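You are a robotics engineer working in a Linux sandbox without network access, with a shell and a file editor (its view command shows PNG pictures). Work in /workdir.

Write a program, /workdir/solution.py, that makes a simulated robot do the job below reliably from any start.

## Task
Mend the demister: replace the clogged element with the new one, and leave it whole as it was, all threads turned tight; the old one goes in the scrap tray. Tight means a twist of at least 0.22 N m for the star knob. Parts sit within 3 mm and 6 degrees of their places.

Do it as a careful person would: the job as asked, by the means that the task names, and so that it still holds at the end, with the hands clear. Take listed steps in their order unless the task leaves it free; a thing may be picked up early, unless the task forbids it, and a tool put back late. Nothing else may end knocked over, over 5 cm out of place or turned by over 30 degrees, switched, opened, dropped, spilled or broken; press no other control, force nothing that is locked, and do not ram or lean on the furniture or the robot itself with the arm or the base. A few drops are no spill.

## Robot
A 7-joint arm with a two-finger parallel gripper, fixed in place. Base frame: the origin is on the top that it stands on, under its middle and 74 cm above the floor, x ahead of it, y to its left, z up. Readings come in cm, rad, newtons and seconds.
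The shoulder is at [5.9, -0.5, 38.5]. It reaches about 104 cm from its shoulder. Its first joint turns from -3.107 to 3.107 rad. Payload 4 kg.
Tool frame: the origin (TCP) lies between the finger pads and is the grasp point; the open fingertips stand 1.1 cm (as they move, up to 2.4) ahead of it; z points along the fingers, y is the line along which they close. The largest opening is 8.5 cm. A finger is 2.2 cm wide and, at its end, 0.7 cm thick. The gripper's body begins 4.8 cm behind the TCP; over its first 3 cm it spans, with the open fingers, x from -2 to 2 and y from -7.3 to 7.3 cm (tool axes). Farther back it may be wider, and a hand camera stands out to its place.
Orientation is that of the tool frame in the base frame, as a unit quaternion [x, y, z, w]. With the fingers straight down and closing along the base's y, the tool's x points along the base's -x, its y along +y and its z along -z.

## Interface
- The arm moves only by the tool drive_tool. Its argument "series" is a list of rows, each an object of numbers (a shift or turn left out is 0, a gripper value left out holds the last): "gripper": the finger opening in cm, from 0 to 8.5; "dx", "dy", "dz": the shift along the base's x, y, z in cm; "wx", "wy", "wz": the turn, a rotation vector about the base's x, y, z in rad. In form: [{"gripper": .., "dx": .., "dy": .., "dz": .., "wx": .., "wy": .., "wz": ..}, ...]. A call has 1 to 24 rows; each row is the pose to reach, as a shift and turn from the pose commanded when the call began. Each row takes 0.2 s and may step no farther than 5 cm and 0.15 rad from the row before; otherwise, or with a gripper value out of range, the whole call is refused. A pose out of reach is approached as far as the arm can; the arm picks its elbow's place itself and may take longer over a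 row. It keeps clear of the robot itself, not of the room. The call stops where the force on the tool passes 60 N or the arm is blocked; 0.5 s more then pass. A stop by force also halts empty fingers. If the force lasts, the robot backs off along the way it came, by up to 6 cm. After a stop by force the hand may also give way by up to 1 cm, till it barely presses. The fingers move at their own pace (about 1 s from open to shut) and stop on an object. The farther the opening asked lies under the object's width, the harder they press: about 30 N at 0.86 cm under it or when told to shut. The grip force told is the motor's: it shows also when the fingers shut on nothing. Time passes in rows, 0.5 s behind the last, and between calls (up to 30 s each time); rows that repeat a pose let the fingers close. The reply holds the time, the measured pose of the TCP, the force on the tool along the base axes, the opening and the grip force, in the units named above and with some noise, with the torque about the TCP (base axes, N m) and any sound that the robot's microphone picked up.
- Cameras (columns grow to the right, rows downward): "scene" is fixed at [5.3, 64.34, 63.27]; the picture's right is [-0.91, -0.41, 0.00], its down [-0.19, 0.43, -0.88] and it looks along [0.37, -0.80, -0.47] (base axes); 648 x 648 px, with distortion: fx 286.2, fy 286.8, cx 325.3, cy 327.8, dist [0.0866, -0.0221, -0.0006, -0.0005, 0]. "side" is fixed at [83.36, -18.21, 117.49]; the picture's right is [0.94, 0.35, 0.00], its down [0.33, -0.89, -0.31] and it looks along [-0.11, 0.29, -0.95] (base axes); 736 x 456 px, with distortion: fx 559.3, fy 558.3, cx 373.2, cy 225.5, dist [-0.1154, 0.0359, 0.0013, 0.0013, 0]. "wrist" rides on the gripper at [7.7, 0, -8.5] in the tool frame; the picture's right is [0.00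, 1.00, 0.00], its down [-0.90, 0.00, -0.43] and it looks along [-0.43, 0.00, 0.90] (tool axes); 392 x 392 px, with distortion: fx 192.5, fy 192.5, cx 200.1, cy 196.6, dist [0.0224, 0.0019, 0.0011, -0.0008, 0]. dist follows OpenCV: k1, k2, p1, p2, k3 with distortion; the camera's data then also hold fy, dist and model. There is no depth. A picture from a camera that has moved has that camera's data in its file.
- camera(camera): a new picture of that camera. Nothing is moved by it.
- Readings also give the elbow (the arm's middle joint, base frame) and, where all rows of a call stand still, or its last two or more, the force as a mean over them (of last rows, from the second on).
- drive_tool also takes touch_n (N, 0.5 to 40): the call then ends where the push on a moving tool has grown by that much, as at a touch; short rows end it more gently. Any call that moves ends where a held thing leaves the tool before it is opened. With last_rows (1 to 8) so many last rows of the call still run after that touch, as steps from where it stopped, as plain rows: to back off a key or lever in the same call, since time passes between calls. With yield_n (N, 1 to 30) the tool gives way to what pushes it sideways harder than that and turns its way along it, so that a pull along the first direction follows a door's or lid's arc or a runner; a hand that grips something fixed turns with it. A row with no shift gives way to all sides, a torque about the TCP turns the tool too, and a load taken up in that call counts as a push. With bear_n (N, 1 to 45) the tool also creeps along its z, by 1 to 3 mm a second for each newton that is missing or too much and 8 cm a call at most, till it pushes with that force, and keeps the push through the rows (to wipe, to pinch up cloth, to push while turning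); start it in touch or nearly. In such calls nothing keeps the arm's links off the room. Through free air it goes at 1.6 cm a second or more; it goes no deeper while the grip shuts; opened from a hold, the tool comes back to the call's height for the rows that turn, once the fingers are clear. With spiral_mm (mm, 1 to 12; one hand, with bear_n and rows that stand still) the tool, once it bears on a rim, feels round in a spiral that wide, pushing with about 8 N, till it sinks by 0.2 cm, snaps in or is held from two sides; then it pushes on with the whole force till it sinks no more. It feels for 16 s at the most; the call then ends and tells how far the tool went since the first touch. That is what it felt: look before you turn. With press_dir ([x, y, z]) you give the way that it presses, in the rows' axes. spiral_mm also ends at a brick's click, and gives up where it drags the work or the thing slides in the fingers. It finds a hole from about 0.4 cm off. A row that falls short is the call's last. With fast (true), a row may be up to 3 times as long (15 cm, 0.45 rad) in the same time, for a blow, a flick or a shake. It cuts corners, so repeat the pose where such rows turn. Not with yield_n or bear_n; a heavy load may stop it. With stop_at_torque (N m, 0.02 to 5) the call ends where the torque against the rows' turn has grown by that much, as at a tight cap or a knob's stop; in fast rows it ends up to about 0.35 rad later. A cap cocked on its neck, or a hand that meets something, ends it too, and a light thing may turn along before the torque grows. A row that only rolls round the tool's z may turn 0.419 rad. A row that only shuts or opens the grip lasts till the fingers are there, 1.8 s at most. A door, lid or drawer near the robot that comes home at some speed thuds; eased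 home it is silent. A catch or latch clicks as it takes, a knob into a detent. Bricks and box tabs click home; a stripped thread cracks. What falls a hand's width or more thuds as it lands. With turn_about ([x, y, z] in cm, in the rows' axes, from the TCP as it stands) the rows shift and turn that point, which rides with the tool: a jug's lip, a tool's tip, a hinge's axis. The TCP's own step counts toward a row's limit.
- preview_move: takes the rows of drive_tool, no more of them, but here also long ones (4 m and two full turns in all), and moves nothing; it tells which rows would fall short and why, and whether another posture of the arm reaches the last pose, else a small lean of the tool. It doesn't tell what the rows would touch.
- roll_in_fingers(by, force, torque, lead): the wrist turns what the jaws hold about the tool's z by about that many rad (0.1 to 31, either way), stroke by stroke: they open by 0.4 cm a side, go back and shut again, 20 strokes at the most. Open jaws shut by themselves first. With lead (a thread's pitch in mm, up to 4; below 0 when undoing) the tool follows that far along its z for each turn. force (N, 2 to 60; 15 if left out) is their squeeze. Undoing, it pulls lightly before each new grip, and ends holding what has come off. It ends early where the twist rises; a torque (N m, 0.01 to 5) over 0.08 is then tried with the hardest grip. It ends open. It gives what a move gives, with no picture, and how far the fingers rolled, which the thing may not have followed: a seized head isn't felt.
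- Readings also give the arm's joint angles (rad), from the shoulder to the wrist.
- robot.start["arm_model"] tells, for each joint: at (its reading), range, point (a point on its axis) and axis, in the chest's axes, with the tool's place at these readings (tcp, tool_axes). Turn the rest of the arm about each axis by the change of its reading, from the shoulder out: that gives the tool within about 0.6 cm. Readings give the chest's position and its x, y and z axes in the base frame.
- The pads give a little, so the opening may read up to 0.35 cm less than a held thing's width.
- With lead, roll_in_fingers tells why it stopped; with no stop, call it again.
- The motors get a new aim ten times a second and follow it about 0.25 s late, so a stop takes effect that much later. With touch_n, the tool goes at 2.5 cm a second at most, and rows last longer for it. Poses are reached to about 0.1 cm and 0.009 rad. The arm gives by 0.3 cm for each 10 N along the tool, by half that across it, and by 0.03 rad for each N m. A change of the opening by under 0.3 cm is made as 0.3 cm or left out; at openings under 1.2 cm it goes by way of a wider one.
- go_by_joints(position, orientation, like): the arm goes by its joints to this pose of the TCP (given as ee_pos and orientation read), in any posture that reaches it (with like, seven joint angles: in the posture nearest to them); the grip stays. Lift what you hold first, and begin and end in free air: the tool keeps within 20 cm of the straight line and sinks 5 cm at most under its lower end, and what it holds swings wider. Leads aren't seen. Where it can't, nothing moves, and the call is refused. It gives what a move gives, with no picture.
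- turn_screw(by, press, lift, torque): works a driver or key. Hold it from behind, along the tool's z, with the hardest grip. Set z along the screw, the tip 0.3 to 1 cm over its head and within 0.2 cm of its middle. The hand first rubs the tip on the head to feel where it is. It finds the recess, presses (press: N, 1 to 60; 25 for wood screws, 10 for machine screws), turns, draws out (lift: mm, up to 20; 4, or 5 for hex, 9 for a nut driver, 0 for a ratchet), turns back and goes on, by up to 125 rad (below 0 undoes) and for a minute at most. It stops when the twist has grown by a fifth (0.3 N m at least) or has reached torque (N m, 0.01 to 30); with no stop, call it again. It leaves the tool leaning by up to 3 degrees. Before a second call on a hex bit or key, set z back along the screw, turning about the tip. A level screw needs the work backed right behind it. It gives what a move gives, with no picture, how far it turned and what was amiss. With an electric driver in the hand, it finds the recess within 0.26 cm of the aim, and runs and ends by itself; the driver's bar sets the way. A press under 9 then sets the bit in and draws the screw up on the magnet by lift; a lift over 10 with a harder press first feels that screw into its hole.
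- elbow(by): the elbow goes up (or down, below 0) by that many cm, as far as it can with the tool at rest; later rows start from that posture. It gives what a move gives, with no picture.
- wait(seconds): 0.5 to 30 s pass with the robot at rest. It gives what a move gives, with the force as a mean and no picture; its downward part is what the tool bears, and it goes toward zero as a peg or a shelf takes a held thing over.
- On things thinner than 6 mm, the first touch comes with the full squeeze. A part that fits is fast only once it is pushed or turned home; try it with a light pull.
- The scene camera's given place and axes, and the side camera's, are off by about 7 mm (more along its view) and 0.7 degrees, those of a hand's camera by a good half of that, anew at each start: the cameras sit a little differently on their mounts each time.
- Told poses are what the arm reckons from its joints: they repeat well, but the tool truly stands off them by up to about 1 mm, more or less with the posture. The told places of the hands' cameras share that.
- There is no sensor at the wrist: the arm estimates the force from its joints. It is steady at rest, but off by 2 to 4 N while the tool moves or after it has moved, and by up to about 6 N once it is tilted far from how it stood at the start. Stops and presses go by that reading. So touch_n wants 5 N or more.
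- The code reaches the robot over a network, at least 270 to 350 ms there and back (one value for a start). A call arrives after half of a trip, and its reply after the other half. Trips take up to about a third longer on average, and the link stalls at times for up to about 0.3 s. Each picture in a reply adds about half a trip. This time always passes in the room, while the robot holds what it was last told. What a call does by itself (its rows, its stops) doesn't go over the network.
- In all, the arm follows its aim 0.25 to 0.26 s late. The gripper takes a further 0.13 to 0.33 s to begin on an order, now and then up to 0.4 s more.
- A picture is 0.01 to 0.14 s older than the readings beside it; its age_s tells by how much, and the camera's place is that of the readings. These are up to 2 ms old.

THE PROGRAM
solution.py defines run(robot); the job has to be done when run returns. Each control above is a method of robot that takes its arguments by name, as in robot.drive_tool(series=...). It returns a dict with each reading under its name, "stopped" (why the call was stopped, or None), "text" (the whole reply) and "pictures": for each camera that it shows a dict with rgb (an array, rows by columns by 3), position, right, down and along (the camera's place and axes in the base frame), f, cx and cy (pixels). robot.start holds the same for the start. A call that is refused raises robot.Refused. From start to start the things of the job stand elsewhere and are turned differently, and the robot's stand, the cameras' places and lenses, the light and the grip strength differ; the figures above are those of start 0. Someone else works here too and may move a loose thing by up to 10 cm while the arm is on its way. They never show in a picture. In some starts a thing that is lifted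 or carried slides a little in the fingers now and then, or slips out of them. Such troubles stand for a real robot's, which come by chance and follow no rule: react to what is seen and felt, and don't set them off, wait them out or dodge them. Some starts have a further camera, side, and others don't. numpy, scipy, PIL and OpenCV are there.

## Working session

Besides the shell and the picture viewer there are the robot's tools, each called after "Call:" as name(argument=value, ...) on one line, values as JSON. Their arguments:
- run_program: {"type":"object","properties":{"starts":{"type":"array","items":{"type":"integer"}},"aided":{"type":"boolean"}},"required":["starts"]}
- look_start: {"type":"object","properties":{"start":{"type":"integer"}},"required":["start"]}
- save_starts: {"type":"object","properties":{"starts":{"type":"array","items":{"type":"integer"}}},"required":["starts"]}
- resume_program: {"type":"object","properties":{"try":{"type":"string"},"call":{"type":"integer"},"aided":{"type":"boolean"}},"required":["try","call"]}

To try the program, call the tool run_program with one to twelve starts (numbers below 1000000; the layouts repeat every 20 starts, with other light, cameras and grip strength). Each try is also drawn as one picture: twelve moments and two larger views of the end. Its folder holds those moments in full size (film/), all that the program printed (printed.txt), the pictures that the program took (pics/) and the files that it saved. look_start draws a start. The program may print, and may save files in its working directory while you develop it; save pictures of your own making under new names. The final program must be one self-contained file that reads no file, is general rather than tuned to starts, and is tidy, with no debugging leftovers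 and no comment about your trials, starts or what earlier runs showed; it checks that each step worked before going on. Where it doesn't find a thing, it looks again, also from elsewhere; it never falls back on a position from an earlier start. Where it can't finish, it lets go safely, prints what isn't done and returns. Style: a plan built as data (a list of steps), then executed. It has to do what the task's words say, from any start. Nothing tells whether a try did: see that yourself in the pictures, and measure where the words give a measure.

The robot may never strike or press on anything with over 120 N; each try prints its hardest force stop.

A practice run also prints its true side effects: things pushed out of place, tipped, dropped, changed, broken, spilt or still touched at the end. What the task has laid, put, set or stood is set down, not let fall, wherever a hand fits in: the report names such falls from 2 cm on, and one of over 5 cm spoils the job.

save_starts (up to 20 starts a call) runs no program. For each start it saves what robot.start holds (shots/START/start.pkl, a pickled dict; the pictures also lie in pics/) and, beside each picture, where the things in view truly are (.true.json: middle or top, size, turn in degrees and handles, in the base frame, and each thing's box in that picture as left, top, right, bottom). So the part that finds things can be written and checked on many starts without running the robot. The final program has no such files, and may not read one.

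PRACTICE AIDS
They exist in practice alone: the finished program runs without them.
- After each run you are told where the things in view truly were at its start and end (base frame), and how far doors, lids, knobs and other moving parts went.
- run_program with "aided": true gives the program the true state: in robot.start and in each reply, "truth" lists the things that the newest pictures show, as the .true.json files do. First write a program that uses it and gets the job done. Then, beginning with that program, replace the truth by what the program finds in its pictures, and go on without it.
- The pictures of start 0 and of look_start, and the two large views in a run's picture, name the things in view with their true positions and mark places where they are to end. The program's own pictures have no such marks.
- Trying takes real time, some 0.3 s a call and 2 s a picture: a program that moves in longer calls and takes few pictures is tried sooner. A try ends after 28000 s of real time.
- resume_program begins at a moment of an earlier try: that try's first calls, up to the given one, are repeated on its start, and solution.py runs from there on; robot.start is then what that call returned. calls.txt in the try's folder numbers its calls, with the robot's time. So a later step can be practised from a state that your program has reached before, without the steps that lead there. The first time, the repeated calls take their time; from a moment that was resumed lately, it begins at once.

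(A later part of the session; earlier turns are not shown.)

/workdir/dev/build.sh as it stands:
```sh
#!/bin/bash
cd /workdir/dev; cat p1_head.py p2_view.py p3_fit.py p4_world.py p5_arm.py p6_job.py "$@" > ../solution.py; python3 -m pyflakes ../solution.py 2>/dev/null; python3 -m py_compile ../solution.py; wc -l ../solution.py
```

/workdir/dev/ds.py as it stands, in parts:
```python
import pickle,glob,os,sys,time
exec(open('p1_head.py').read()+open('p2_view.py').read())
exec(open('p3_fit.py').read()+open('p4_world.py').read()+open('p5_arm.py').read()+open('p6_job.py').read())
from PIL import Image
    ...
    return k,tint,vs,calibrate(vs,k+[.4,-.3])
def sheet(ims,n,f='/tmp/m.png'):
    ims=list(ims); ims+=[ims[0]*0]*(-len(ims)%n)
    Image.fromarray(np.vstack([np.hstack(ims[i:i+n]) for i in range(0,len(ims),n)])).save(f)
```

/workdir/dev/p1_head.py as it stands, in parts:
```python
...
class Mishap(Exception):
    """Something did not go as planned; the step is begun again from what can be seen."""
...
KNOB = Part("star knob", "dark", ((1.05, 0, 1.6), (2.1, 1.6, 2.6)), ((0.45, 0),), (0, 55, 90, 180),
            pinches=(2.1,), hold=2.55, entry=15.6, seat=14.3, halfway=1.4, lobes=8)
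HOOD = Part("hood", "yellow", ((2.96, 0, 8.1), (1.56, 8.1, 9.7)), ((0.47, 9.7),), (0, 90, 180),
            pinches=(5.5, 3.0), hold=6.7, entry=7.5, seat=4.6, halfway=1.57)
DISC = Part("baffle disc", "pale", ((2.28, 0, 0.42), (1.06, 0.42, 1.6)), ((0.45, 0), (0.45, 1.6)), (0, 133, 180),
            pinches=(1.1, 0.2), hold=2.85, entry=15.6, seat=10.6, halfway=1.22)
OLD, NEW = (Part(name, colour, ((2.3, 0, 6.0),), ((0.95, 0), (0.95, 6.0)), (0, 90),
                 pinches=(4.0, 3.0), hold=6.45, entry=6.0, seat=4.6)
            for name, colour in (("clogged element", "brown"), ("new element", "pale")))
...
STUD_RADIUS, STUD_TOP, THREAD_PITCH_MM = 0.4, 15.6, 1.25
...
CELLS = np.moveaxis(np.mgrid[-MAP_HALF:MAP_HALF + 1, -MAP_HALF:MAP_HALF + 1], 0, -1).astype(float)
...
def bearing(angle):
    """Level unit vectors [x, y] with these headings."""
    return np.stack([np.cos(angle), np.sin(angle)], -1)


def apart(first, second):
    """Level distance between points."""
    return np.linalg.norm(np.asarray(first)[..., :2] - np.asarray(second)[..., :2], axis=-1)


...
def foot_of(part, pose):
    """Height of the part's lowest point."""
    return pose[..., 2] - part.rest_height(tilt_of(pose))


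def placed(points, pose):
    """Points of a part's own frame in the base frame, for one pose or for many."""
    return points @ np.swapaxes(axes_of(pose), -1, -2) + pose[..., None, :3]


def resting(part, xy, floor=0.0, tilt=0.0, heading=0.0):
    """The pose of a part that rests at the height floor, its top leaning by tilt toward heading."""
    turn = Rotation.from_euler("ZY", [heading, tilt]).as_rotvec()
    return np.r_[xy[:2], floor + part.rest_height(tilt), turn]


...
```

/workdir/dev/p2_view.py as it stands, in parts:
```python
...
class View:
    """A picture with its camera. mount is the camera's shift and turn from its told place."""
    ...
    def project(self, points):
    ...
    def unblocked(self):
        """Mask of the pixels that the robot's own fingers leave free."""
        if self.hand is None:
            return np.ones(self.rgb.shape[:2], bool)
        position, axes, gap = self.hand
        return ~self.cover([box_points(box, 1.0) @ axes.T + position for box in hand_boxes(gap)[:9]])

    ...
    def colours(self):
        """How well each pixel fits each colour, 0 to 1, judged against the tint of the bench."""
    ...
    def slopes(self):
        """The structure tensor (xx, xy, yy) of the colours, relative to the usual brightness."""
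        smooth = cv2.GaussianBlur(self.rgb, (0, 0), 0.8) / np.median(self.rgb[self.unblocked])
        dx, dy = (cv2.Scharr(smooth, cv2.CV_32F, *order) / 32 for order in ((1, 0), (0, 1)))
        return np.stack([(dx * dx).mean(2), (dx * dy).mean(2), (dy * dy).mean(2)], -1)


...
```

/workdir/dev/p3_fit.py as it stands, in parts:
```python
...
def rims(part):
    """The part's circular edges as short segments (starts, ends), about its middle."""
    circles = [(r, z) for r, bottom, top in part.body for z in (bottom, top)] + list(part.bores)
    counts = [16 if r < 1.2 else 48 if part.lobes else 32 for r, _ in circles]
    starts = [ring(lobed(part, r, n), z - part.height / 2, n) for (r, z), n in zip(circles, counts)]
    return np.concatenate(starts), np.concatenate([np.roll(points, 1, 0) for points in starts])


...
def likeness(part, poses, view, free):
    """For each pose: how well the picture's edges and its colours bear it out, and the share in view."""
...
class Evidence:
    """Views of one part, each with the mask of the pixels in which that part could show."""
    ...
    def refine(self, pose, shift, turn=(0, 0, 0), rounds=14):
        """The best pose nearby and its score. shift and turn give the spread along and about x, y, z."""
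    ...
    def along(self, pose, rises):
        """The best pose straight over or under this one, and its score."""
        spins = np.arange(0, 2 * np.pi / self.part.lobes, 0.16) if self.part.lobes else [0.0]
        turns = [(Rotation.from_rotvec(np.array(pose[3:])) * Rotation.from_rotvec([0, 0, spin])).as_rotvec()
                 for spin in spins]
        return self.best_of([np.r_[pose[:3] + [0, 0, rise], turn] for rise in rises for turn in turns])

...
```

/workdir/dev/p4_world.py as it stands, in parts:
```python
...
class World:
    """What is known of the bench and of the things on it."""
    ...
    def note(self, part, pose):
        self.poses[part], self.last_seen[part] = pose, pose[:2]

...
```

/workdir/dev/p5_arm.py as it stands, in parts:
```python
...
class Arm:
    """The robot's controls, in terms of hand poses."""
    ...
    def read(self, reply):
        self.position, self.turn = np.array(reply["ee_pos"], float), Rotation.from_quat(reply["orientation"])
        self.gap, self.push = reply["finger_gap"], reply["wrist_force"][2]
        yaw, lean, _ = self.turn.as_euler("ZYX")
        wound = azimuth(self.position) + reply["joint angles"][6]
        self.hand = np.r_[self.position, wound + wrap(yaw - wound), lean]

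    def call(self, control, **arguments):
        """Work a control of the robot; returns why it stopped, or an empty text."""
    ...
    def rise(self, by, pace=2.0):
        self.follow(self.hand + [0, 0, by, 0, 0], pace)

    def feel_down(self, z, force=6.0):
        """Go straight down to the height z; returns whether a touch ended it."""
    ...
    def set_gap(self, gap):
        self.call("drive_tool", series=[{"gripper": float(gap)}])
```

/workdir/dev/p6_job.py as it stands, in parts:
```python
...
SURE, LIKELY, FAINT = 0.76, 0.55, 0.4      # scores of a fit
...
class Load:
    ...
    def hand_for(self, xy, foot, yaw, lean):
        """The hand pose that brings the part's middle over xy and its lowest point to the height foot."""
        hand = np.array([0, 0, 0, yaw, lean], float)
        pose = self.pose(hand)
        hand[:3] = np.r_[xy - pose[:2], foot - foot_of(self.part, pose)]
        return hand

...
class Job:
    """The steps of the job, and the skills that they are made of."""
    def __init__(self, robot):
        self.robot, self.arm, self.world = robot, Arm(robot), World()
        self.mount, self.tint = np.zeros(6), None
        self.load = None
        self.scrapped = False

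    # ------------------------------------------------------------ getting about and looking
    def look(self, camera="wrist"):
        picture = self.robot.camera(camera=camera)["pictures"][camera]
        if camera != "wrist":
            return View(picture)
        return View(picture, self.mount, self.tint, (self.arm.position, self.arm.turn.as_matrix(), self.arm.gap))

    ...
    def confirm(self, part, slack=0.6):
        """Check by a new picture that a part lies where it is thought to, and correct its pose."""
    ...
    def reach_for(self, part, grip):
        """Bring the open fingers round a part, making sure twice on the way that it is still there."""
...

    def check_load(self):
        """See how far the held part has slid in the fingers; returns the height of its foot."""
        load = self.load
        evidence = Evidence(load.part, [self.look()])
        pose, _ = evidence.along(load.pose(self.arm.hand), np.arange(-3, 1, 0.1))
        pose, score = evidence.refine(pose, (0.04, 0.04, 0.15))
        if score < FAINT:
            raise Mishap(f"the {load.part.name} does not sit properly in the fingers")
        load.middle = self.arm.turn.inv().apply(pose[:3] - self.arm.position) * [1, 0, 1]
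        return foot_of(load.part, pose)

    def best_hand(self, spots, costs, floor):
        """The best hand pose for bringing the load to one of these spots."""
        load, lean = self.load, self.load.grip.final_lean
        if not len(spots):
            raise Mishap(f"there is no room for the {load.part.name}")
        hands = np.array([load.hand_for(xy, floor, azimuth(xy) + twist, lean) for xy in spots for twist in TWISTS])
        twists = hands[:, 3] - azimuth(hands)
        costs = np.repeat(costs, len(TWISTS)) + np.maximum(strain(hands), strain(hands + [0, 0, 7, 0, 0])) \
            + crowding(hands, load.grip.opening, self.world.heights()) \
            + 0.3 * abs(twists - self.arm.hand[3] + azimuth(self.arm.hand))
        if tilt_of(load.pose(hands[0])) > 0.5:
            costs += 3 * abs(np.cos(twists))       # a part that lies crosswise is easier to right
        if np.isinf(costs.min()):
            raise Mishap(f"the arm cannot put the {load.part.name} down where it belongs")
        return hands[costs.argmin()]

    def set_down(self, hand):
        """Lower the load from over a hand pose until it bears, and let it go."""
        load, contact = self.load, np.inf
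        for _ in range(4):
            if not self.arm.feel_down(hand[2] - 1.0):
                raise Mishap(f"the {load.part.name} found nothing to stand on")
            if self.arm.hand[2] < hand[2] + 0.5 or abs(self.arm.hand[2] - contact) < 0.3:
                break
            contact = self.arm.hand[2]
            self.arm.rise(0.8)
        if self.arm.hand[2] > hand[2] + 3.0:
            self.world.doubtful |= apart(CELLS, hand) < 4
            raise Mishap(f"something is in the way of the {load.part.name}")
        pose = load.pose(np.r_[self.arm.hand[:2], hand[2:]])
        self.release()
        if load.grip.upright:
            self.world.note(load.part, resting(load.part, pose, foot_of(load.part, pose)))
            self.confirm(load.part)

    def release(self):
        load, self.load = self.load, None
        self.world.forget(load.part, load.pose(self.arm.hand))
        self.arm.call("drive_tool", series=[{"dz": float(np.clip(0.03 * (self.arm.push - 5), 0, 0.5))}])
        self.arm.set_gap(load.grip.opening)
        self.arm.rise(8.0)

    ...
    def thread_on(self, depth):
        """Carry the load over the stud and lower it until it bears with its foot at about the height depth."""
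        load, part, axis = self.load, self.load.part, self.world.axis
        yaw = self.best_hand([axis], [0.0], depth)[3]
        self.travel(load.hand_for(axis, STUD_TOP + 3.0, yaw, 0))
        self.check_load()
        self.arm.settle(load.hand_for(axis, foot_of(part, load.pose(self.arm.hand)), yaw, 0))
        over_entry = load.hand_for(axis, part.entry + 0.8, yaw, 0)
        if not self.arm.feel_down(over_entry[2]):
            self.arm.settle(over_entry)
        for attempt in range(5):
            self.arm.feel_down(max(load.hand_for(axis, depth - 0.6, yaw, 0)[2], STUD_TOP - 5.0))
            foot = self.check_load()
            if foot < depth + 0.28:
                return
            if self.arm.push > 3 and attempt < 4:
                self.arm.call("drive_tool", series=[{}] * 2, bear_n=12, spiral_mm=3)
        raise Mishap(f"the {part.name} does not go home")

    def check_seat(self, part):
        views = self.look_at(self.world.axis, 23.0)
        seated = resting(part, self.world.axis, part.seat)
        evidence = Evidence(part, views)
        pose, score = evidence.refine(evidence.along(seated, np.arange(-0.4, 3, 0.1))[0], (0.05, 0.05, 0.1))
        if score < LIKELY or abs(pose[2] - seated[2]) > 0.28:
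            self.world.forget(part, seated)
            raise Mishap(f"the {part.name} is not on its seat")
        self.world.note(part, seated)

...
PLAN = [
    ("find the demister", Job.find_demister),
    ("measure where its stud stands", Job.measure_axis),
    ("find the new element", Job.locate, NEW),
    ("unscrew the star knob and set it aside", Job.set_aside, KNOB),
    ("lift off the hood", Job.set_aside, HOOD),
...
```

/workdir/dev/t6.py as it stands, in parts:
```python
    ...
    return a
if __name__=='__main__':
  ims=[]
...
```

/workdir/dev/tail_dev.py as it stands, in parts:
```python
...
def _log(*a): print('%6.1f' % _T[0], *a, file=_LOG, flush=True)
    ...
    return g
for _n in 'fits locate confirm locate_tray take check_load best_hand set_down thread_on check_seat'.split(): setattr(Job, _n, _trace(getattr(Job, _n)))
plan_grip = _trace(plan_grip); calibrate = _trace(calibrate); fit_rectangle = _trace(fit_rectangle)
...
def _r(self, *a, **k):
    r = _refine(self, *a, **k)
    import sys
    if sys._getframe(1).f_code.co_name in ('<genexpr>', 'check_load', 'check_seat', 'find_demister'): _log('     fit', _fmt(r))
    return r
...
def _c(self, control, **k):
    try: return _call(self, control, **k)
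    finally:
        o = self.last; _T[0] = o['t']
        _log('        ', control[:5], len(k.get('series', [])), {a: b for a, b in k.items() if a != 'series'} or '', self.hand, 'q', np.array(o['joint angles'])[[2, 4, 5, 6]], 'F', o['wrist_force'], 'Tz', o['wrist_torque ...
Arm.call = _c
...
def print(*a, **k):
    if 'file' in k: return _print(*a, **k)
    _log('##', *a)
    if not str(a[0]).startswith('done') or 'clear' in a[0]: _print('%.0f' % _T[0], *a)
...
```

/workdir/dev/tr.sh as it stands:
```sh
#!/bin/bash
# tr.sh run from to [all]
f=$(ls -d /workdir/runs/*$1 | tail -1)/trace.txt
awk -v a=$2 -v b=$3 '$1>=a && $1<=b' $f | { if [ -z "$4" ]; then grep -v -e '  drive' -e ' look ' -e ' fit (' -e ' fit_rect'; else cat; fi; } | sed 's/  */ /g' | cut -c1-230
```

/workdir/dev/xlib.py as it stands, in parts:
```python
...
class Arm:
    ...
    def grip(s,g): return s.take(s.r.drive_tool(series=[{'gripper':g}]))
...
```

```bash
cd /workdir/dev; ./tr.sh 009_start0 460 505 all | cut -c1-200; cat ../runs/009_start0/printed.txt | tail -30
```

```text
 460.5 drive 6 [25.83 27.68 26. 0.94 -0.01] q [-0.37 0.15 0.8 -0.16] F [-0.8, -0.8, -0.2] Tz 0.03 gap 7.29 
 460.5 look 34
 460.5 fit_rectangle [..] (15.00 12.00) -> ([29. 21. 0.] 0.96) [0.1s]
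 460.5 locate_tray -> None [0.1s]
 460.5 locate clogged element -> [29.04 20.97 3.4 ] t0 [0.0s]
 460.5 ## done: put the clogged element in the scrap tray
 460.5 locate new element -> [86.05 11.95 3.12] t0 [0.0s]
 460.5 locate new element -> [86.05 11.95 3.12] t0 [0.0s]
 460.5 plan_grip new element [86.05 11.95 3.12] t0 -> Grip([86.1 11.96 4.04 0.15 -0.52] tw0.00 w4.6 fl-0.52 False) [0.2s]
 467.0 drive 23 [86.16 12.01 10.47 0.15 -0.52] q [-0.06 0.1 0.49 -0.06] F [-0.2, 0.2, -2.4] Tz 0.16 gap 7.29 
 467.0 look 35
 467.0 fit ([86.01 12.01 3.12] t0 1.11)
 467.0 fit ([86.01 12.01 3.12] t0 1.11)
 467.0 confirm new element -> [86.01 12.01 3.12] t0 [0.1s]
 469.1 drive 3 [86.06 11.94 10.47 0.15 -0.52] q [-0.06 0.1 0.48 -0.06] F [-0.7, 0.1, -2.0] Tz 0.18 gap 7.29 
 470.6 drive 3 [86.06 11.94 10.46 0.15 -0.52] q [-0.06 0.1 0.48 -0.06] F [-0.7, 0.0, -2.0] Tz 0.2 gap 7.29 
 472.1 drive 3 [86.07 12.07 10.44 0.15 -0.53] q [-0.07 0.1 0.47 -0.05] F [-2.1, 0.9, -0.5] Tz 0.08 gap 7.29 
 476.7 drive 19 {'touch_n': 6.0} [86.04 12.08 4.08 0.15 -0.53] q [-0.06 0.1 0.39 -0.05] F [-0.2, 0.1, 0.1] Tz 0.13 gap 7.29 
 478.2 drive 3 [86.09 11.99 4.03 0.14 -0.52] q [-0.05 0.1 0.41 -0.07] F [-1.3, -0.2, -0.5] Tz 0.18 gap 7.29 
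 479.6 drive 3 [86.07 12.02 4.09 0.15 -0.52] q [-0.04 0.1 0.4 -0.07] F [-1.6, 0.3, -1.2] Tz 0.12 gap 7.29 
 479.6 look 36
 479.6 fit ([86.02 12.03 3.12] t0 0.96)
 479.6 fit ([86.02 12.03 3.12] t0 0.96)
 479.6 confirm new element -> [86.02 12.03 3.12] t0 [0.1s]
 482.6 drive 1 [86.07 12.02 4.1 0.15 -0.52] q [-0.04 0.1 0.4 -0.07] F [-1.7, 0.2, -1.0] Tz 0.12 gap 4.53 
 482.6 take new element Grip([86.1 11.96 4.04 0.15 -0.52] tw0.00 w4.6 fl-0.52 False) -> None [0.2s]
 482.6 best_hand [..] [..] 0.00 -> [69.04 -6.03 3.98 -0.69 -0.52] [0.0s]
 486.7 drive 16 [69.03 -6.02 6.99 -0.69 -0.53] q [ 0.49 -0.2 0.15 -0.69] F [-0.4, -0.9, 1.5] Tz 0.2 gap 4.53 
 488.2 drive 12 {'touch_n': 6.0} [69.06 -6.06 6.93 -0.69 -0.52] q [ 0.49 -0.2 0.15 -0.69] F [-0.1, -0.7, -1.4] Tz 0.22 gap 4.47 stopped in row 3: the force on the tool changed by as much as was aske 
 489.7 drive 3 [68.98 -6.02 7.74 -0.69 -0.52] q [ 0.51 -0.2 0.18 -0.69] F [0.1, -0.3, -2.1] Tz 0.18 gap 4.47 
 491.6 drive 14 {'touch_n': 6.0} [69.01 -6.02 6.89 -0.69 -0.52] q [ 0.5 -0.2 0.17 -0.69] F [-0.2, -1.5, -0.4] Tz 0.22 gap 4.47 stopped in row 5: the force on the tool changed by as much as was aske 
 492.7 drive 1 [69.02 -6.02 6.89 -0.69 -0.52] q [ 0.5 -0.2 0.17 -0.69] F [-0.3, -1.8, -0.7] Tz 0.17 gap 4.47 
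 494.4 drive 1 [69.01 -6.02 6.88 -0.69 -0.52] q [ 0.5 -0.2 0.17 -0.69] F [-0.3, -1.8, -1.2] Tz 0.2 gap 7.17 
 496.7 drive 7 [68.97 -5.99 14.9 -0.69 -0.52] q [ 0.55 -0.17 0.31 -0.67] F [0.0, -1.0, -1.9] Tz 0.21 gap 7.17 
 496.7 set_down [69.04 -6.03 3.98 -0.69 -0.52] -> None [0.0s]
 498.3 drive 1 [68.96 -6. 14.87 -0.69 -0.52] q [ 0.55 -0.17 0.31 -0.67] F [0.0, -0.9, -2.0] Tz 0.2 gap 8.52 
 501.8 drive 13 [ 67.93 -13.02 31.66 -0.21 -0.05] q [ 0.28 -0.21 1.37 0.12] F [0.0, -0.2, -0.1] Tz 0.07 gap 8.52 
 501.8 look 37
 504.8 drive 8 [69.29 1.13 21.96 0.01 -0.06] q [ 0.21 -0.18 1.11 0.1 ] F [-1.1, -0.4, -0.1] Tz -0.04 gap 8.52 
 504.8 look 38
 504.8 fits new element ( ) [68.97 -5.99] -> (([69.84 -6.69 3.07] t0 1.07) ([69.84 -6.69 3.06] t0 1.07) ([65. 16.86 2.83] t90 0.46)) [0.9s]
 504.8 locate new element -> [69.84 -6.69 3.07] t0 [0.9s]
 504.8 plan_grip new element [69.84 -6.69 3.07] t0 -> Grip([69.84 -6.69 6.52 -0.1 0. ] tw0.00 w4.6 fl0.00 True) [0.4s]
321 lift off the hood: it slipped out of the fingers
654 refit the hood: the hood does not go home
956 done: take the hand clear
```

```bash
cd /workdir/dev; python3 - <<'EOF'
import re
s=open('p6_job.py').read()

old=s[s.index("    def check_load(self):"):s.index("    def best_hand(")]
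new='''    def see_load(self):
        """See how far the held part has slid in the fingers; returns the height of its foot, or None."""
        load = self.load
        evidence = Evidence(load.part, [self.look()])
        pose, _ = evidence.along(load.pose(self.arm.hand), np.arange(-4, 1, 0.1))
        if load.grip.upright:
            pose, score = evidence.refine(pose, (0.02, 0.02, 0.15))
        else:
            pose, score = evidence.refine(pose, (0.5, 0.5, 0.5), (0.1, 0.1, 0.1))
        if score < (FAINT if load.grip.upright else SURE):
            return None
        load.middle = self.arm.turn.inv().apply(pose[:3] - self.arm.position) * [1, 0, 1]
        return foot_of(load.part, pose)

    def check_load(self):
        foot = self.see_load()
        if foot is None:
            raise Mishap(f"the {self.load.part.name} does not sit properly in the fingers")
        return foot

'''
s=s.replace(old,new)

old=s[s.index("    def set_down(self, hand):"):s.index("    def release(self):")]
new='''    def set_down(self, hand):
        """Lower the load from over a hand pose until it bears, and let it go."""
        load, contact = self.load, np.inf
        floor = foot_of(load.part, load.pose(hand))
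        for _ in range(4):
            if not self.arm.feel_down(hand[2] - 1.0):
                raise Mishap(f"the {load.part.name} found nothing to stand on")
            if self.arm.hand[2] < hand[2] + 0.5 or abs(self.arm.hand[2] - contact) < 0.3:
                break
            contact = self.arm.hand[2]
            self.arm.rise(0.8)
        early = self.arm.hand[2] - hand[2]
        if early > 4.5 or early > 1.0 and (self.see_load() or floor) > floor + 1.0:
            self.world.doubtful |= apart(CELLS, hand) < 6
            raise Mishap(f"something is in the way of the {load.part.name}")
        pose = load.pose(self.arm.hand)
        self.release()
        if load.grip.upright:
            self.world.note(load.part, resting(load.part, pose, floor))
            self.confirm(load.part)

'''
s=s.replace(old,new)

old=s[s.index("        for attempt in range(5):\n            self.arm.feel_down(max("):s.index("    def check_seat(")]
new='''        self.arm.feel_down(max(load.hand_for(axis, depth - 0.6, yaw, 0)[2], STUD_TOP - 5.0))
        for width in (0, 2, 4, 6):
            if width:
                self.arm.call("drive_tool", series=[{}] * 2, bear_n=10, spiral_mm=width)
            if self.check_load() < depth + 0.28:
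                return
        raise Mishap(f"the {part.name} does not go home")

'''
s=s.replace(old,new)
s=s.replace("        self.load = None\n        self.scrapped = False\n","        self.survey = []\n        self.load = None\n        self.scrapped = False\n")
open('p6_job.py','w').write(s)

t=open('tail_dev.py').read()
t=t.replace("take check_load best_hand","take see_load best_hand").replace("'check_load', 'check_seat'","'see_load', 'check_seat'")
t=t.replace("if 'heard' in l or 'spiral' in l or 'felt' in l]","if 'heard' in l or 'spiral' in l or 'felt' in l or 'sound' in l or 'first touch' in l]")
open('tail_dev.py','w').write(t)
EOF
cat > tail_x1.py <<'EOF'
# experiment: offsets at threading, breakaway torque at the end
_thr = Job.thread_on
def _t(self, depth):
    ax = self.world.axis.copy()
    self.world.axis = ax + 0.25 * bearing(np.random.uniform(0, 6.28))
    _log('## offset', self.world.axis - ax)
    try: return _thr(self, depth)
    finally: self.world.axis = ax
Job.thread_on = _t
_c0 = Arm.call
def _c1(self, control, **k):
    r = _c0(self, control, **k)
    if 'spiral_mm' in k or 'stop_at_torque' in k or control.startswith('roll'): _log('## text', repr(self.last['text'][:1500]))
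    return r
Arm.call = _c1
def _probe(job):
    a = job.arm
    _log('## repeat test')
    for i in range(8):
        a.call('drive_tool', series=[{'dx': 1.0}] * 3); a.call('drive_tool', series=[{'dx': -1.0}] * 3)
    job.reach_for(KNOB, plan_grip(job.world, KNOB, job.world.poses[KNOB]))
    a.set_gap(0)
    _log('## torque test')
    for i in range(25):
        a.call('drive_tool', series=[{'wz': 0.02}] * 3)
    a.set_gap(8.5); a.rise(8)
PLAN.insert(-1, ('probe', _probe))
EOF
./build.sh tail_dev.py tail_x1.py
```

```text
1444 ../solution.py
```

Call:
run_program(starts=[21,24])

```text
start 21: the program ran to its end; ended at 592 s after 185 calls; force stops 0; side effects: none; picture: runs/010_start21/film.png
truly, at the start (base frame, cm): element middle [17.1, 42.4, 3.0], turned 43.0 degrees; filter hood middle [34.6, 29.0, 9.5], turned -135.0 degrees; star knob middle [34.6, 29.0, 15.7], turned -135.0 degrees; scrap tray top [58.0, 49.5, 0.4], turned -135.0 degrees; leaflet middle [37.7, -3.7, 13.3], turned -140.0 degrees
truly, at the end (base frame, cm): element middle [13.9, 42.3, 3.0], turned -9.0 degrees; baffle disc middle [45.0, 40.0, 0.8], turned -135.0 degrees; filter hood middle [53.9, 25.9, 4.9], turned -155.0 degrees; star knob middle [30.9, 47.0, 1.4], turned 114.0 degrees; clogged element middle [57.0, 49.0, 3.4], turned -137.0 degrees; scrap tray top [58.0, 49.5, 0.4], turned -135.0 degrees; scrap tray middle [58.0, 49.5, 2.0], turned -135.0 degrees
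454 fit the new element: the new element does not sit properly in the fingers
515 fit the new element: the new element does not sit properly in the fingers
566 fit the new element: the new element does not sit properly in the fingers
587 fit the new element: the new element is not where it was
591 NOT DONE: fit the new element; refit the baffle disc; refit the hood; screw the star knob on tight; probe; take the hand clear

start 24: the program ran to its end; ended at 1101 s after 340 calls; force stops 0; side effects: none; picture: runs/010_start24/film.png
truly, at the start (base frame, cm): element middle [65.2, 34.5, 3.0], turned 176.0 degrees; filter hood middle [60.0, 24.0, 9.5], turned 0.0 degrees; star knob middle [60.0, 24.0, 15.7], turned 0.0 degrees; scrap tray top [29.0, 26.0, 0.4], turned 0.0 degrees; scrap tray middle [29.0, 26.0, 2.0], turned 0.0 degrees; safety goggles middle [24.0, 61.0, 3.7], turned 12.0 degrees
truly, at the end (base frame, cm): element middle [60.0, 23.9, 7.6], turned -106.0 degrees; filter hood middle [60.0, 24.0, 9.5], turned 3.0 degrees; star knob middle [60.0, 24.0, 15.7], turned -140.0 degrees; clogged element middle [29.1, 26.1, 3.4], turned 24.0 degrees; scrap tray top [29.0, 26.0, 0.4], turned 0.0 degrees; leaflet middle [81.7, 51.1, 13.3], turned 5.0 degrees; scrap tray middle [29.0, 26.0, 2.0], turned 0.0 degrees
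487 fit the new element: the new element does not sit properly in the fingers
493   while freeing the hand: the arm did not get where it was sent (out of reach)
541 fit the new element: the new element does not sit properly in the fingers
587 fit the new element: the new element does not sit properly in the fingers
1100 done: take the hand clear
```

```bash
cd /workdir/dev; ./tr.sh 010_start21 400 470 all | cut -c1-200; ./tr.sh 010_start24 440 640 | cut -c1-200
```

```text
 400.5 drive 24 [49.74 42.78 13.48 0.77 -0. ] q [-0.15 0.16 0.98 -0.11] F [2.6, 1.2, -0.9] Tz 0.23 gap 4.59 
 402.7 drive 7 [57.09 49.11 13.79 0.77 0. ] q [-0.15 0.14 1.38 -0.03] F [1.5, 0.0, 0.0] Tz 0.17 gap 4.59 
 402.7 look 27
 402.7 fit_rectangle [..] (15.00 12.00) -> ([58. 50. 0.77] 0.49) [0.1s]
 408.8 drive 23 {'touch_n': 6.0} [57.14 49.11 6.88 0.77 0. ] q [-0.14 0.14 1.26 -0.04] F [1.4, 1.7, 1.4] Tz -0.03 gap 4.59 stopped in row 23: the force on the tool changed by as much as was ask 
 409.8 drive 1 [57.14 49.11 6.88 0.77 0. ] q [-0.14 0.14 1.26 -0.04] F [1.5, 1.6, 1.3] Tz -0.03 gap 4.59 
 411.5 drive 1 [57.13 49.11 6.87 0.77 0. ] q [-0.14 0.14 1.26 -0.04] F [1.2, 1.7, 1.1] Tz -0.01 gap 7.2 
 413.7 drive 7 [57.06 49.07 14.91 0.77 0.01] q [-0.14 0.14 1.41 -0.03] F [0.6, 2.1, -0.5] Tz 0.21 gap 7.2 
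 413.7 look 28
 413.7 fit ([57.06 49.06 3.4 ] t0 0.98)
 413.7 fit ([57.07 49.05 3.4 ] t0 0.98)
 413.7 confirm clogged element -> [57.06 49.06 3.4 ] t0 [0.1s]
 413.7 set_down [57.06 49.05 6.83 0.77 0. ] -> None [0.2s]
 417.0 drive 7 [52.59 53.48 25.99 0.86 -0.21] q [-0.2 0.19 1.15 -0.09] F [2.6, -0.1, 2.0] Tz 0.24 gap 7.2 
 417.0 look 29
 419.6 drive 6 [62.1 43.2 25.98 0.66 -0.2 ] q [-0.17 0.15 1.15 -0.07] F [0.1, 1.8, 0.9] Tz 0.25 gap 7.2 
 419.6 look 30
 419.6 fit_rectangle [..] (15.00 12.00) -> ([58. 49. 0.84] 0.80) [0.1s]
 419.6 locate_tray -> None [0.1s]
 419.6 locate clogged element -> [57.06 49.06 3.4 ] t0 [0.0s]
 419.6 ## done: put the clogged element in the scrap tray
 419.6 locate new element -> [17.21 42.5 2.96] t0 [0.0s]
 419.6 locate new element -> [17.21 42.5 2.96] t0 [0.0s]
 419.6 plan_grip new element [17.21 42.5 2.96] t0 -> Grip([17.21 42.5 6.41 1.31 0. ] tw0.00 w4.6 fl0.00 True) [0.6s]
 425.3 drive 18 [17.21 42.49 10.01 1.31 0. ] q [-0.24 0.35 0.52 -0.32] F [1.6, 0.9, 0.7] Tz 0.02 gap 7.2 
 425.3 look 31
 425.3 fit ([17.16 42.46 2.96] t0 0.99)
 425.3 fit ([17.16 42.46 2.96] t0 0.99)
 425.3 confirm new element -> [17.16 42.46 2.96] t0 [0.1s]
 427.4 drive 3 [17.23 42.51 10.03 1.31 0. ] q [-0.25 0.35 0.52 -0.31] F [0.8, 0.6, 1.6] Tz -0.02 gap 7.2 
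 428.8 drive 3 [17.08 42.54 9.93 1.31 0. ] q [-0.24 0.35 0.52 -0.32] F [1.7, 0.5, 1.9] Tz 0.03 gap 7.2 
 430.4 drive 3 [17.21 42.48 10.04 1.31 -0. ] q [-0.24 0.35 0.51 -0.32] F [1.4, 0.0, 1.2] Tz 0.19 gap 7.2 
 433.4 drive 11 {'touch_n': 6.0} [17.2 42.45 6.38 1.31 -0. ] q [-0.2 0.38 0.42 -0.34] F [0.0, -1.2, 1.2] Tz 0.2 gap 7.2 
 434.9 drive 3 [17.19 42.47 6.4 1.31 -0. ] q [-0.2 0.38 0.42 -0.34] F [0.0, -1.1, 1.2] Tz 0.21 gap 7.2 
 434.9 look 32
 434.9 fit ([17.13 42.52 2.96] t0 0.87)
 434.9 fit ([17.13 42.52 2.96] t0 0.87)
 434.9 confirm new element -> [17.13 42.52 2.96] t0 [0.1s]
 437.7 drive 1 [17.15 42.45 6.41 1.31 0. ] q [-0.2 0.37 0.43 -0.33] F [1.8, -0.1, 1.0] Tz 0.08 gap 4.59 
 437.7 take new element Grip([17.21 42.5 6.41 1.31 0. ] tw0.00 w4.6 fl0.00 True) -> None [0.2s]
 437.7 ## offset [0.1 0.23]
 437.7 best_hand ([34.78 29.3 ]) (0.00) 4.60 -> [34.77 29.3 11.05 0.19 0. ] [0.0s]
 442.8 drive 21 [34.8 29.31 25.06 0.2 -0. ] q [-0.04 0.03 0.84 -0.62] F [2.7, 0.7, 1.0] Tz 0.05 gap 4.59 
 442.8 look 33
 442.8 fit ([34.81 29.33 21.59] t0 0.86)
 442.8 see_load -> 18.58 [0.1s]
 448.8 drive 23 {'touch_n': 6.0} [34.82 29.31 17.01 0.2 -0. ] q [-0.04 0.04 0.61 -0.63] F [1.4, -0.2, 0.2] Tz 0.13 gap 4.59 
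 451.9 drive 11 {'touch_n': 6.0} [34.8 29.3 13.34 0.2 -0. ] q [-0.03 0.04 0.5 -0.63] F [2.9, 1.8, 0.7] Tz 0.1 gap 4.59 
 454.4 drive 8 {'touch_n': 6.0} [34.76 29.16 11.06 0.2 0. ] q [-0.02 0.04 0.45 -0.64] F [-0.7, -2.7, 2.6] Tz 0.05 gap 4.59 stopped in row 8: the force on the tool changed by as much as was aske 
 454.4 look 34
 454.4 fit ([34.75 29.19 7.54] t0 0.33)
 454.4 see_load -> None [0.1s]
 454.4 !! thread_on 4.60 -> the new element does not sit properly in the fingers
 454.4 ## fit the new element: the new element does not sit properly in the fingers
 454.4 best_hand [..] [..] 0.00 -> [21. 38. 6.49 0.59 0. ] [0.0s]
 460.7 drive 24 [20.86 28.63 10.58 0.49 -0. ] q [-0.04 0.1 0.23 -0.7 ] F [2.2, 0.4, -0.6] Tz -0.04 gap 4.59 
 463.0 drive 7 [21.02 38.01 9.52 0.59 -0. ] q [-0.06 0.1 0.4 -0.7 ] F [-0.6, -1.5, -0.9] Tz 0.12 gap 4.59 
 466.0 drive 12 {'touch_n': 6.0} [20.99 37.96 6.46 0.59 -0. ] q [-0.05 0.11 0.32 -0.7 ] F [0.3, -0.1, 2.4] Tz 0.21 gap 4.59 stopped in row 11: the force on the tool changed by as much as was ask 
 467.1 drive 1 [20.98 37.96 6.46 0.59 -0. ] q [-0.05 0.11 0.32 -0.7 ] F [0.4, 0.1, 1.8] Tz 0.23 gap 4.59 
 468.8 drive 1 [21.07 37.95 6.42 0.59 -0. ] q [-0.05 0.11 0.32 -0.7 ] F [0.0, -0.2, 2.1] Tz 0.12 gap 7.2 
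 441.6 confirm new element -> [65.12 34.3 3.06] t0 [0.1s]
 444.5 take new element Grip([65.11 34.33 6.51 -1.57 0. ] tw-2.10 w4.6 fl0.00 True) -> None [0.2s]
 444.5 ## offset [0.15 0.2 ]
 444.5 best_hand ([60.12 24.1 ]) (0.00) 4.60 -> [60.1 24.11 11.03 -0.48 0. ] [0.0s]
 449.8 see_load -> 18.51 [0.1s]
 468.6 see_load -> 5.21 [0.1s]
 486.9 ## text "t: 486.9\nee_pos: [59.75, 23.85, 11.21]\norientation: [0.972, -0.236, 0.008, -0.008]\nwrist_force: [6.9, 4.6, 6.5]\nmean force: [4.72, 2.24, 7.4]\nwrist_torque: [-0.58, -0.14, 0.05]\nf
 486.9 see_load -> None [0.1s]
 486.9 !! thread_on 4.60 -> the new element does not sit properly in the fingers
 486.9 ## fit the new element: the new element does not sit properly in the fingers
 486.9 best_hand [..] [..] 0.00 -> [45.02 24. 6.54 -0.05 0. ] [0.0s]
 493.2 ## while freeing the hand: the arm did not get where it was sent (out of reach)
 493.2 best_hand [..] [..] 0.00 -> [45.02 24. 6.54 -0.05 0. ] [0.0s]
 502.9 confirm new element -> [45.15 23.95 3. ] t0 [0.1s]
 502.9 set_down [45.02 24. 6.54 -0.05 0. ] -> None [0.1s]
 506.8 locate new element -> [45.15 23.95 3. ] t0 [0.0s]
 506.8 locate new element -> [45.15 23.95 3. ] t0 [0.0s]
 506.8 plan_grip new element [45.15 23.95 3. ] t0 -> Grip([45.15 23.95 6.45 0.55 0. ] tw0.00 w4.6 fl0.00 True) [0.5s]
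 510.4 confirm new element -> [45.19 23.98 3. ] t0 [0.1s]
 521.6 confirm new element -> [45.2 24. 3. ] t0 [0.1s]
 524.7 take new element Grip([45.15 23.95 6.45 0.55 0. ] tw0.00 w4.6 fl0.00 True) -> None [0.2s]
 524.7 ## offset [0.22 0.13]
 524.7 best_hand ([60.19 24.02]) (0.00) 4.60 -> [60.16 24.01 11.06 0.42 0. ] [0.0s]
 529.2 see_load -> 18.51 [0.1s]
 541.1 see_load -> None [0.1s]
 541.1 !! thread_on 4.60 -> the new element does not sit properly in the fingers
 541.1 ## fit the new element: the new element does not sit properly in the fingers
 541.1 best_hand [..] [..] 0.00 -> [44.98 23.98 6.56 0.55 0. ] [0.0s]
 555.8 confirm new element -> [44.97 23.95 3. ] t0 [0.1s]
 555.8 set_down [44.98 23.98 6.56 0.55 0. ] -> None [0.1s]
 559.6 locate new element -> [44.97 23.95 3. ] t0 [0.0s]
 559.6 locate new element -> [44.97 23.95 3. ] t0 [0.0s]
 559.6 plan_grip new element [44.97 23.95 3. ] t0 -> Grip([44.97 23.95 6.45 0.55 0. ] tw0.00 w4.6 fl0.00 True) [0.7s]
 562.5 confirm new element -> [45.01 23.98 3. ] t0 [0.1s]
 566.3 confirm new element -> [45.03 23.96 3. ] t0 [0.2s]
 569.4 take new element Grip([44.97 23.95 6.45 0.55 0. ] tw0.00 w4.6 fl0.00 True) -> None [0.3s]
 569.4 ## offset [0.24 0.05]
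 569.4 best_hand ([60.22 23.95]) (0.00) 4.60 -> [60.19 23.94 11.07 0.42 0. ] [0.0s]
 573.9 see_load -> 18.62 [0.1s]
 587.3 see_load -> None [0.1s]
 587.3 !! thread_on 4.60 -> the new element does not sit properly in the fingers
 587.3 ## fit the new element: the new element does not sit properly in the fingers
 587.3 best_hand [..] [..] 0.00 -> [44.98 23.99 6.4 0.55 0. ] [0.0s]
 601.7 confirm new element -> [44.96 23.89 3. ] t0 [0.1s]
 601.7 set_down [44.98 23.99 6.4 0.55 0. ] -> None [0.1s]
 605.6 locate new element -> [44.96 23.89 3. ] t0 [0.0s]
 605.6 locate new element -> [44.96 23.89 3. ] t0 [0.0s]
 605.6 plan_grip new element [44.96 23.89 3. ] t0 -> Grip([44.96 23.89 6.45 0.55 0. ] tw0.00 w4.6 fl0.00 True) [0.7s]
 608.4 confirm new element -> [44.99 23.9 3. ] t0 [0.1s]
 616.6 confirm new element -> [45. 23.91 3. ] t0 [0.1s]
 619.7 take new element Grip([44.96 23.89 6.45 0.55 0. ] tw0.00 w4.6 fl0.00 True) -> None [0.3s]
 619.7 ## offset [-0.17 -0.18]
 619.7 best_hand ([59.8 23.71]) (0.00) 4.60 -> [59.72 23.68 11.03 0.42 0. ] [0.0s]
 624.2 see_load -> 18.60 [0.1s]
 639.0 see_load -> 4.57 [0.1s]
 639.0 thread_on 4.60 -> None [0.2s]
```

View /workdir/runs/010_start21/film.png

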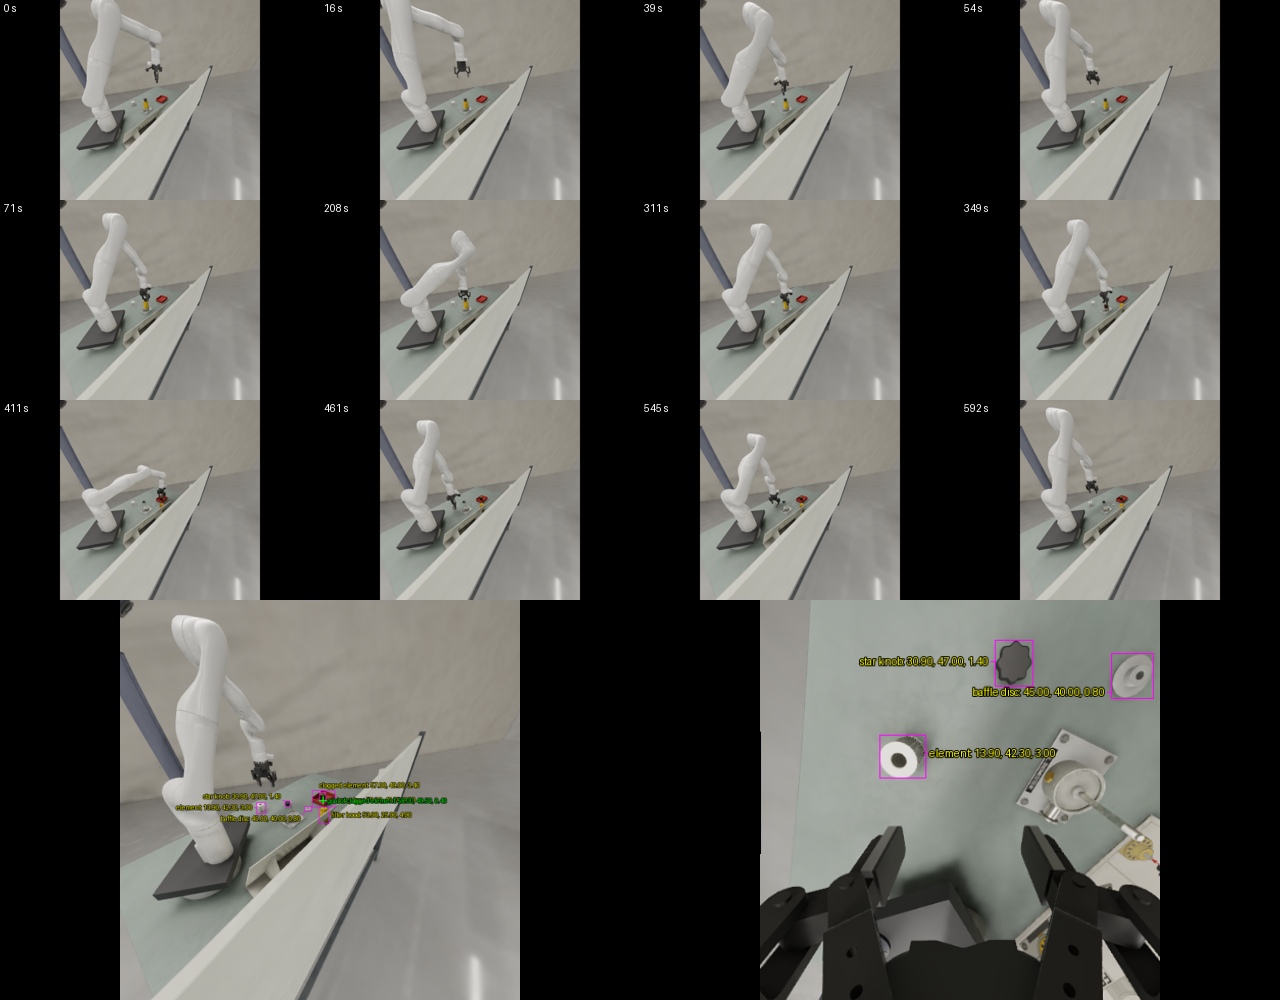

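```bash
cd /workdir/dev; cat ds.py; cat t6.py | head -40; cat > vv.py <<'EOF'
import sys, glob, pickle, numpy as np, cv2
src=''.join(open(f'/workdir/dev/{f}').read() for f in ['p1_head.py','p2_view.py','p3_fit.py','p4_world.py','p5_arm.py','p6_job.py'])
exec(src)
np.set_printoptions(precision=2, suppress=True, linewidth=200)
PARTS={p.name:p for p in (KNOB,HOOD,DISC,OLD,NEW)}
def rundir(r): return sorted(glob.glob(f'/workdir/runs/*{r}'))[-1]
def ld(r,n):
    d=pickle.load(open(f'{rundir(r)}/v{n:03d}.pkl','rb'))
    v=View(d['pic'],d['mount'],d['tint'],d['hand']) if d['hand'] is not None else View(d['pic'])
    w=World()
    for k,x in d['world'].items():
        setattr(w,k,{PARTS[a]:b for a,b in x.items()} if isinstance(x,dict) else x)
    return v,w
def draw(v,fits=(),s=2):
    im=cv2.resize(np.asarray(v.picture['rgb'])[...,::-1].copy(),None,fx=s,fy=s,interpolation=cv2.INTER_CUBIC)
    for part,pose in fits:
        for q in v.project(placed(rims(part)[0],pose)): cv2.circle(im,tuple(int(round(x)) for x in (q+0.5)*s-0.5),1,(0,0,255),-1)
    return im
def sheet(ims,nc=3,f='/tmp/m.png'):
    h=max(i.shape[0] for i in ims); w=max(i.shape[1] for i in ims)
    out=np.zeros((h*((len(ims)+nc-1)//nc),w*min(nc,len(ims)),3),np.uint8)
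    for k,i in enumerate(ims):
        if i.ndim==2: i=np.dstack([i]*3)
        out[k//nc*h:k//nc*h+i.shape[0],k%nc*w:k%nc*w+i.shape[1]]=i
    cv2.imwrite(f,out)
if __name__=='__main__':
    r=sys.argv[1]; ns=[int(a) for a in sys.argv[2:]]
    ims=[]
    for n in ns:
        im=draw(ld(r,n)[0],s=2 if len(ns)<=2 else 1); cv2.putText(im,str(n),(5,20),0,0.7,(0,0,255),2); ims.append(im)
    sheet(ims,2 if len(ns)<=4 else 4)
EOF
OMP_NUM_THREADS=1 python3 - <<'EOF'
exec(open('/workdir/dev/vv.py').read().split("if __name__")[0])
ims=[]
for n,pose in ((33,[34.81,29.33,21.59,0,0,0]),(34,[34.75,29.19,7.54,0,0,0])):
    v,w=ld('010_start21',n); pose=np.array(pose)
    print(likeness(NEW,pose[None],v,v.unblocked.astype(np.float32)))
    ims+= [draw(v,[(NEW,pose)],1), (v.colours['pale']*255).astype(np.uint8),np.clip((v.slopes[...,0]+v.slopes[...,2])**.25*600,0,255).astype(np.uint8)]
sheet(ims)
EOF
grep -n "## text" ../runs/010_start24/trace.txt | cut -c1-1400 | head -3
```

```text
import pickle,glob,os,sys,time
exec(open('p1_head.py').read()+open('p2_view.py').read())
exec(open('p3_fit.py').read()+open('p4_world.py').read()+open('p5_arm.py').read()+open('p6_job.py').read())
from PIL import Image
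def L(f): return pickle.load(open(f,'rb'))
NAMES={KNOB:'star knob',HOOD:'filter hood',DISC:'baffle disc',OLD:'clogged element',NEW:'element'}
TAG={KNOB:'star',HOOD:'filter',DISC:'baffle',OLD:'clogged',NEW:'element'}
def truth(d,name):
    for t in d['truth']:
        if t['name']==name and 'centre' in t: return t
def toolpose(pic):
    C=np.array([pic['right'],pic['down'],pic['along']]).T
    M=np.array([[0,1,0],[-.9026,0,-.4305],[-.4305,0,.9026]]).T
    R=C@M.T
    return pic['position']-R@[7.68,0,-8.54],R
def mk(f,mount=np.zeros(6),tint=None):
    d=L(f); v=View(d['pic'],mount,tint,(*toolpose(d['pic']),d['gap'])); v.d=d; v.f=f; return v
RUNS=sorted(glob.glob('../runs/007_*'))
def setup(run):
    sv=[mk(f) for f in sorted(glob.glob(run+'/d*_survey.pkl'))]
    k=np.array(truth(sv[0].d,'star knob')['centre'][:2])
    tint=np.median(np.concatenate([lookup(v.tones,v.project(ring(r,0,40)+[*k,0])) for v in sv for r in (12,16,20)]),0)[:2]
    vs=[mk(f,tint=tint) for f in sorted(glob.glob(run+'/d*_cal.pkl')+glob.glob(run+'/d*_knob_pre.pkl'))]
    return k,tint,vs,calibrate(vs,k+[.4,-.3])
def sheet(ims,n,f='/tmp/m.png'):
    ims=list(ims); ims+=[ims[0]*0]*(-len(ims)%n)
    Image.fromarray(np.vstack([np.hstack(ims[i:i+n]) for i in range(0,len(ims),n)])).save(f)
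from ds import *
C=L('cal.pkl')
def draw(v,part,pose,n=290,R=None,col=(0,255,0),im=None):
    R=R or max(3.2,part.height*.75)
    c=pose[:3]; px=v.project(np.array([c]))[0]; s=v.focal[0]/((c-v.eye)@v.axes[:,2])*R
    M=np.array([[n/2/s,0,n/2-px[0]*n/2/s],[0,n/2/s,n/2-px[1]*n/2/s]])
    a=cv2.warpAffine(v.rgb,M,(n,n),flags=cv2.INTER_CUBIC)
    a=np.ascontiguousarray(np.clip((np.clip(a,0,255)/np.percentile(a,98))**.7*255,0,255).astype(np.uint8))
    eyes=((v.eye-pose[:3])@axes_of(pose))[None]
    P=np.concatenate([rims(part)[0][None],flanks(part,eyes)[0]],1)
    vis=~pierced(part,P,eyes,0.)[0]
    for q in v.project(placed(P[0][vis],pose)):
        q=M@[*q,1]; cv2.circle(a,(int(q[0]*8),int(q[1]*8)),8,col,-1,cv2.LINE_AA,3)
    return a
if __name__=='__main__':
  ims=[]
  for run in RUNS[int(sys.argv[1]):][:2]:
    k,tint,mount,ax=C[run]
    for part in (HOOD,DISC,OLD):
        for tag in ('above','held','stud22','down'):
            f=sorted(glob.glob(run+f'/d*_{TAG[part]}_{tag}.pkl'))[0]
            v=mk(f,mount,tint); t=truth(v.d,NAMES[part])
            pose=np.r_[t['centre'],0,0,0]
            r=likeness(part,pose[None],v,v.unblocked.astype(np.float32))
            im=draw(v,part,pose); cv2.putText(im,'%.2f %.2f %.2f'%tuple(x[0] for x in r),(2,12),0,.45,(255,0,255)); ims.append(im)
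  sheet(ims,6)
(array([0.21]), array([0.7], dtype=float32), array([0.98], dtype=float32))
(array([0.13]), array([0.08], dtype=float32), array([0.98], dtype=float32))
56: 132.3 ## text 't: 132.3\nee_pos: [59.93, 23.95, 17.16]\norientation: [-0.289, 0.957, -0.001, 0.001]\nwrist_force: [2.0, 0.8, 0.6]\nmean force: [1.99, 0.75, 0.63]\nwrist_torque: [-0.22, 0.27, -0.05]\nfinger_gap: 6.12\ngrasp_force: 0.0\njoint angles: [0.099, 0.997, -0.681, 1.243, 0.634, 1.112, 2.901]\nelbow: [41.01, 2.79, 61.7]\nchest position: [-0.0, 0.0, 38.47]\nchest axes: [[1.0, 0.0, 0.0], [0.0, 1.0, 0.0], [0.0, 0.0, 1.0]]\nfingers rolled: -12.741\nstrokes: 5'
58: 205.1 ## text 't: 205.1\nee_pos: [59.98, 23.98, 17.45]\norientation: [-0.287, 0.958, 0.003, -0.004]\nwrist_force: [0.0, 1.8, 0.8]\nmean force: [0.08, 1.8, 0.75]\nwrist_torque: [-0.35, -0.1, 0.09]\nfinger_gap: 6.12\ngrasp_force: 0.2\njoint angles: [0.063, 1.028, -0.771, 1.223, 0.7, 1.161, 2.868]\nelbow: [41.8, 1.51, 60.61]\nchest position: [-0.0, 0.0, 38.47]\nchest axes: [[1.0, 0.0, 0.0], [0.0, 1.0, 0.0], [0.0, 0.0, 1.0]]\nfingers rolled: -12.566\nstrokes: 5'
60: 276.5 ## text 't: 276.5\nee_pos: [59.97, 24.01, 18.35]\norientation: [-0.291, 0.957, -0.002, -0.001]\nwrist_force: [1.7, 1.8, -2.8]\nwrist_torque: [-0.45, 0.2, 0.03]\nfinger_gap: 4.15\ngrasp_force: 24.9\njoint angles: [0.065, 1.018, -0.785, 1.222, 0.714, 1.18, 2.861]\nelbow: [41.51, 1.59, 60.98]\nchest position: [-0.0, 0.0, 38.47]\nchest axes: [[1.0, 0.0, 0.0], [0.0, 1.0, 0.0], [0.0, 0.0, 1.0]]\nfingers rolled: -12.566\nstrokes: 5\nstopped: it has come off its thread and is still held'
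```

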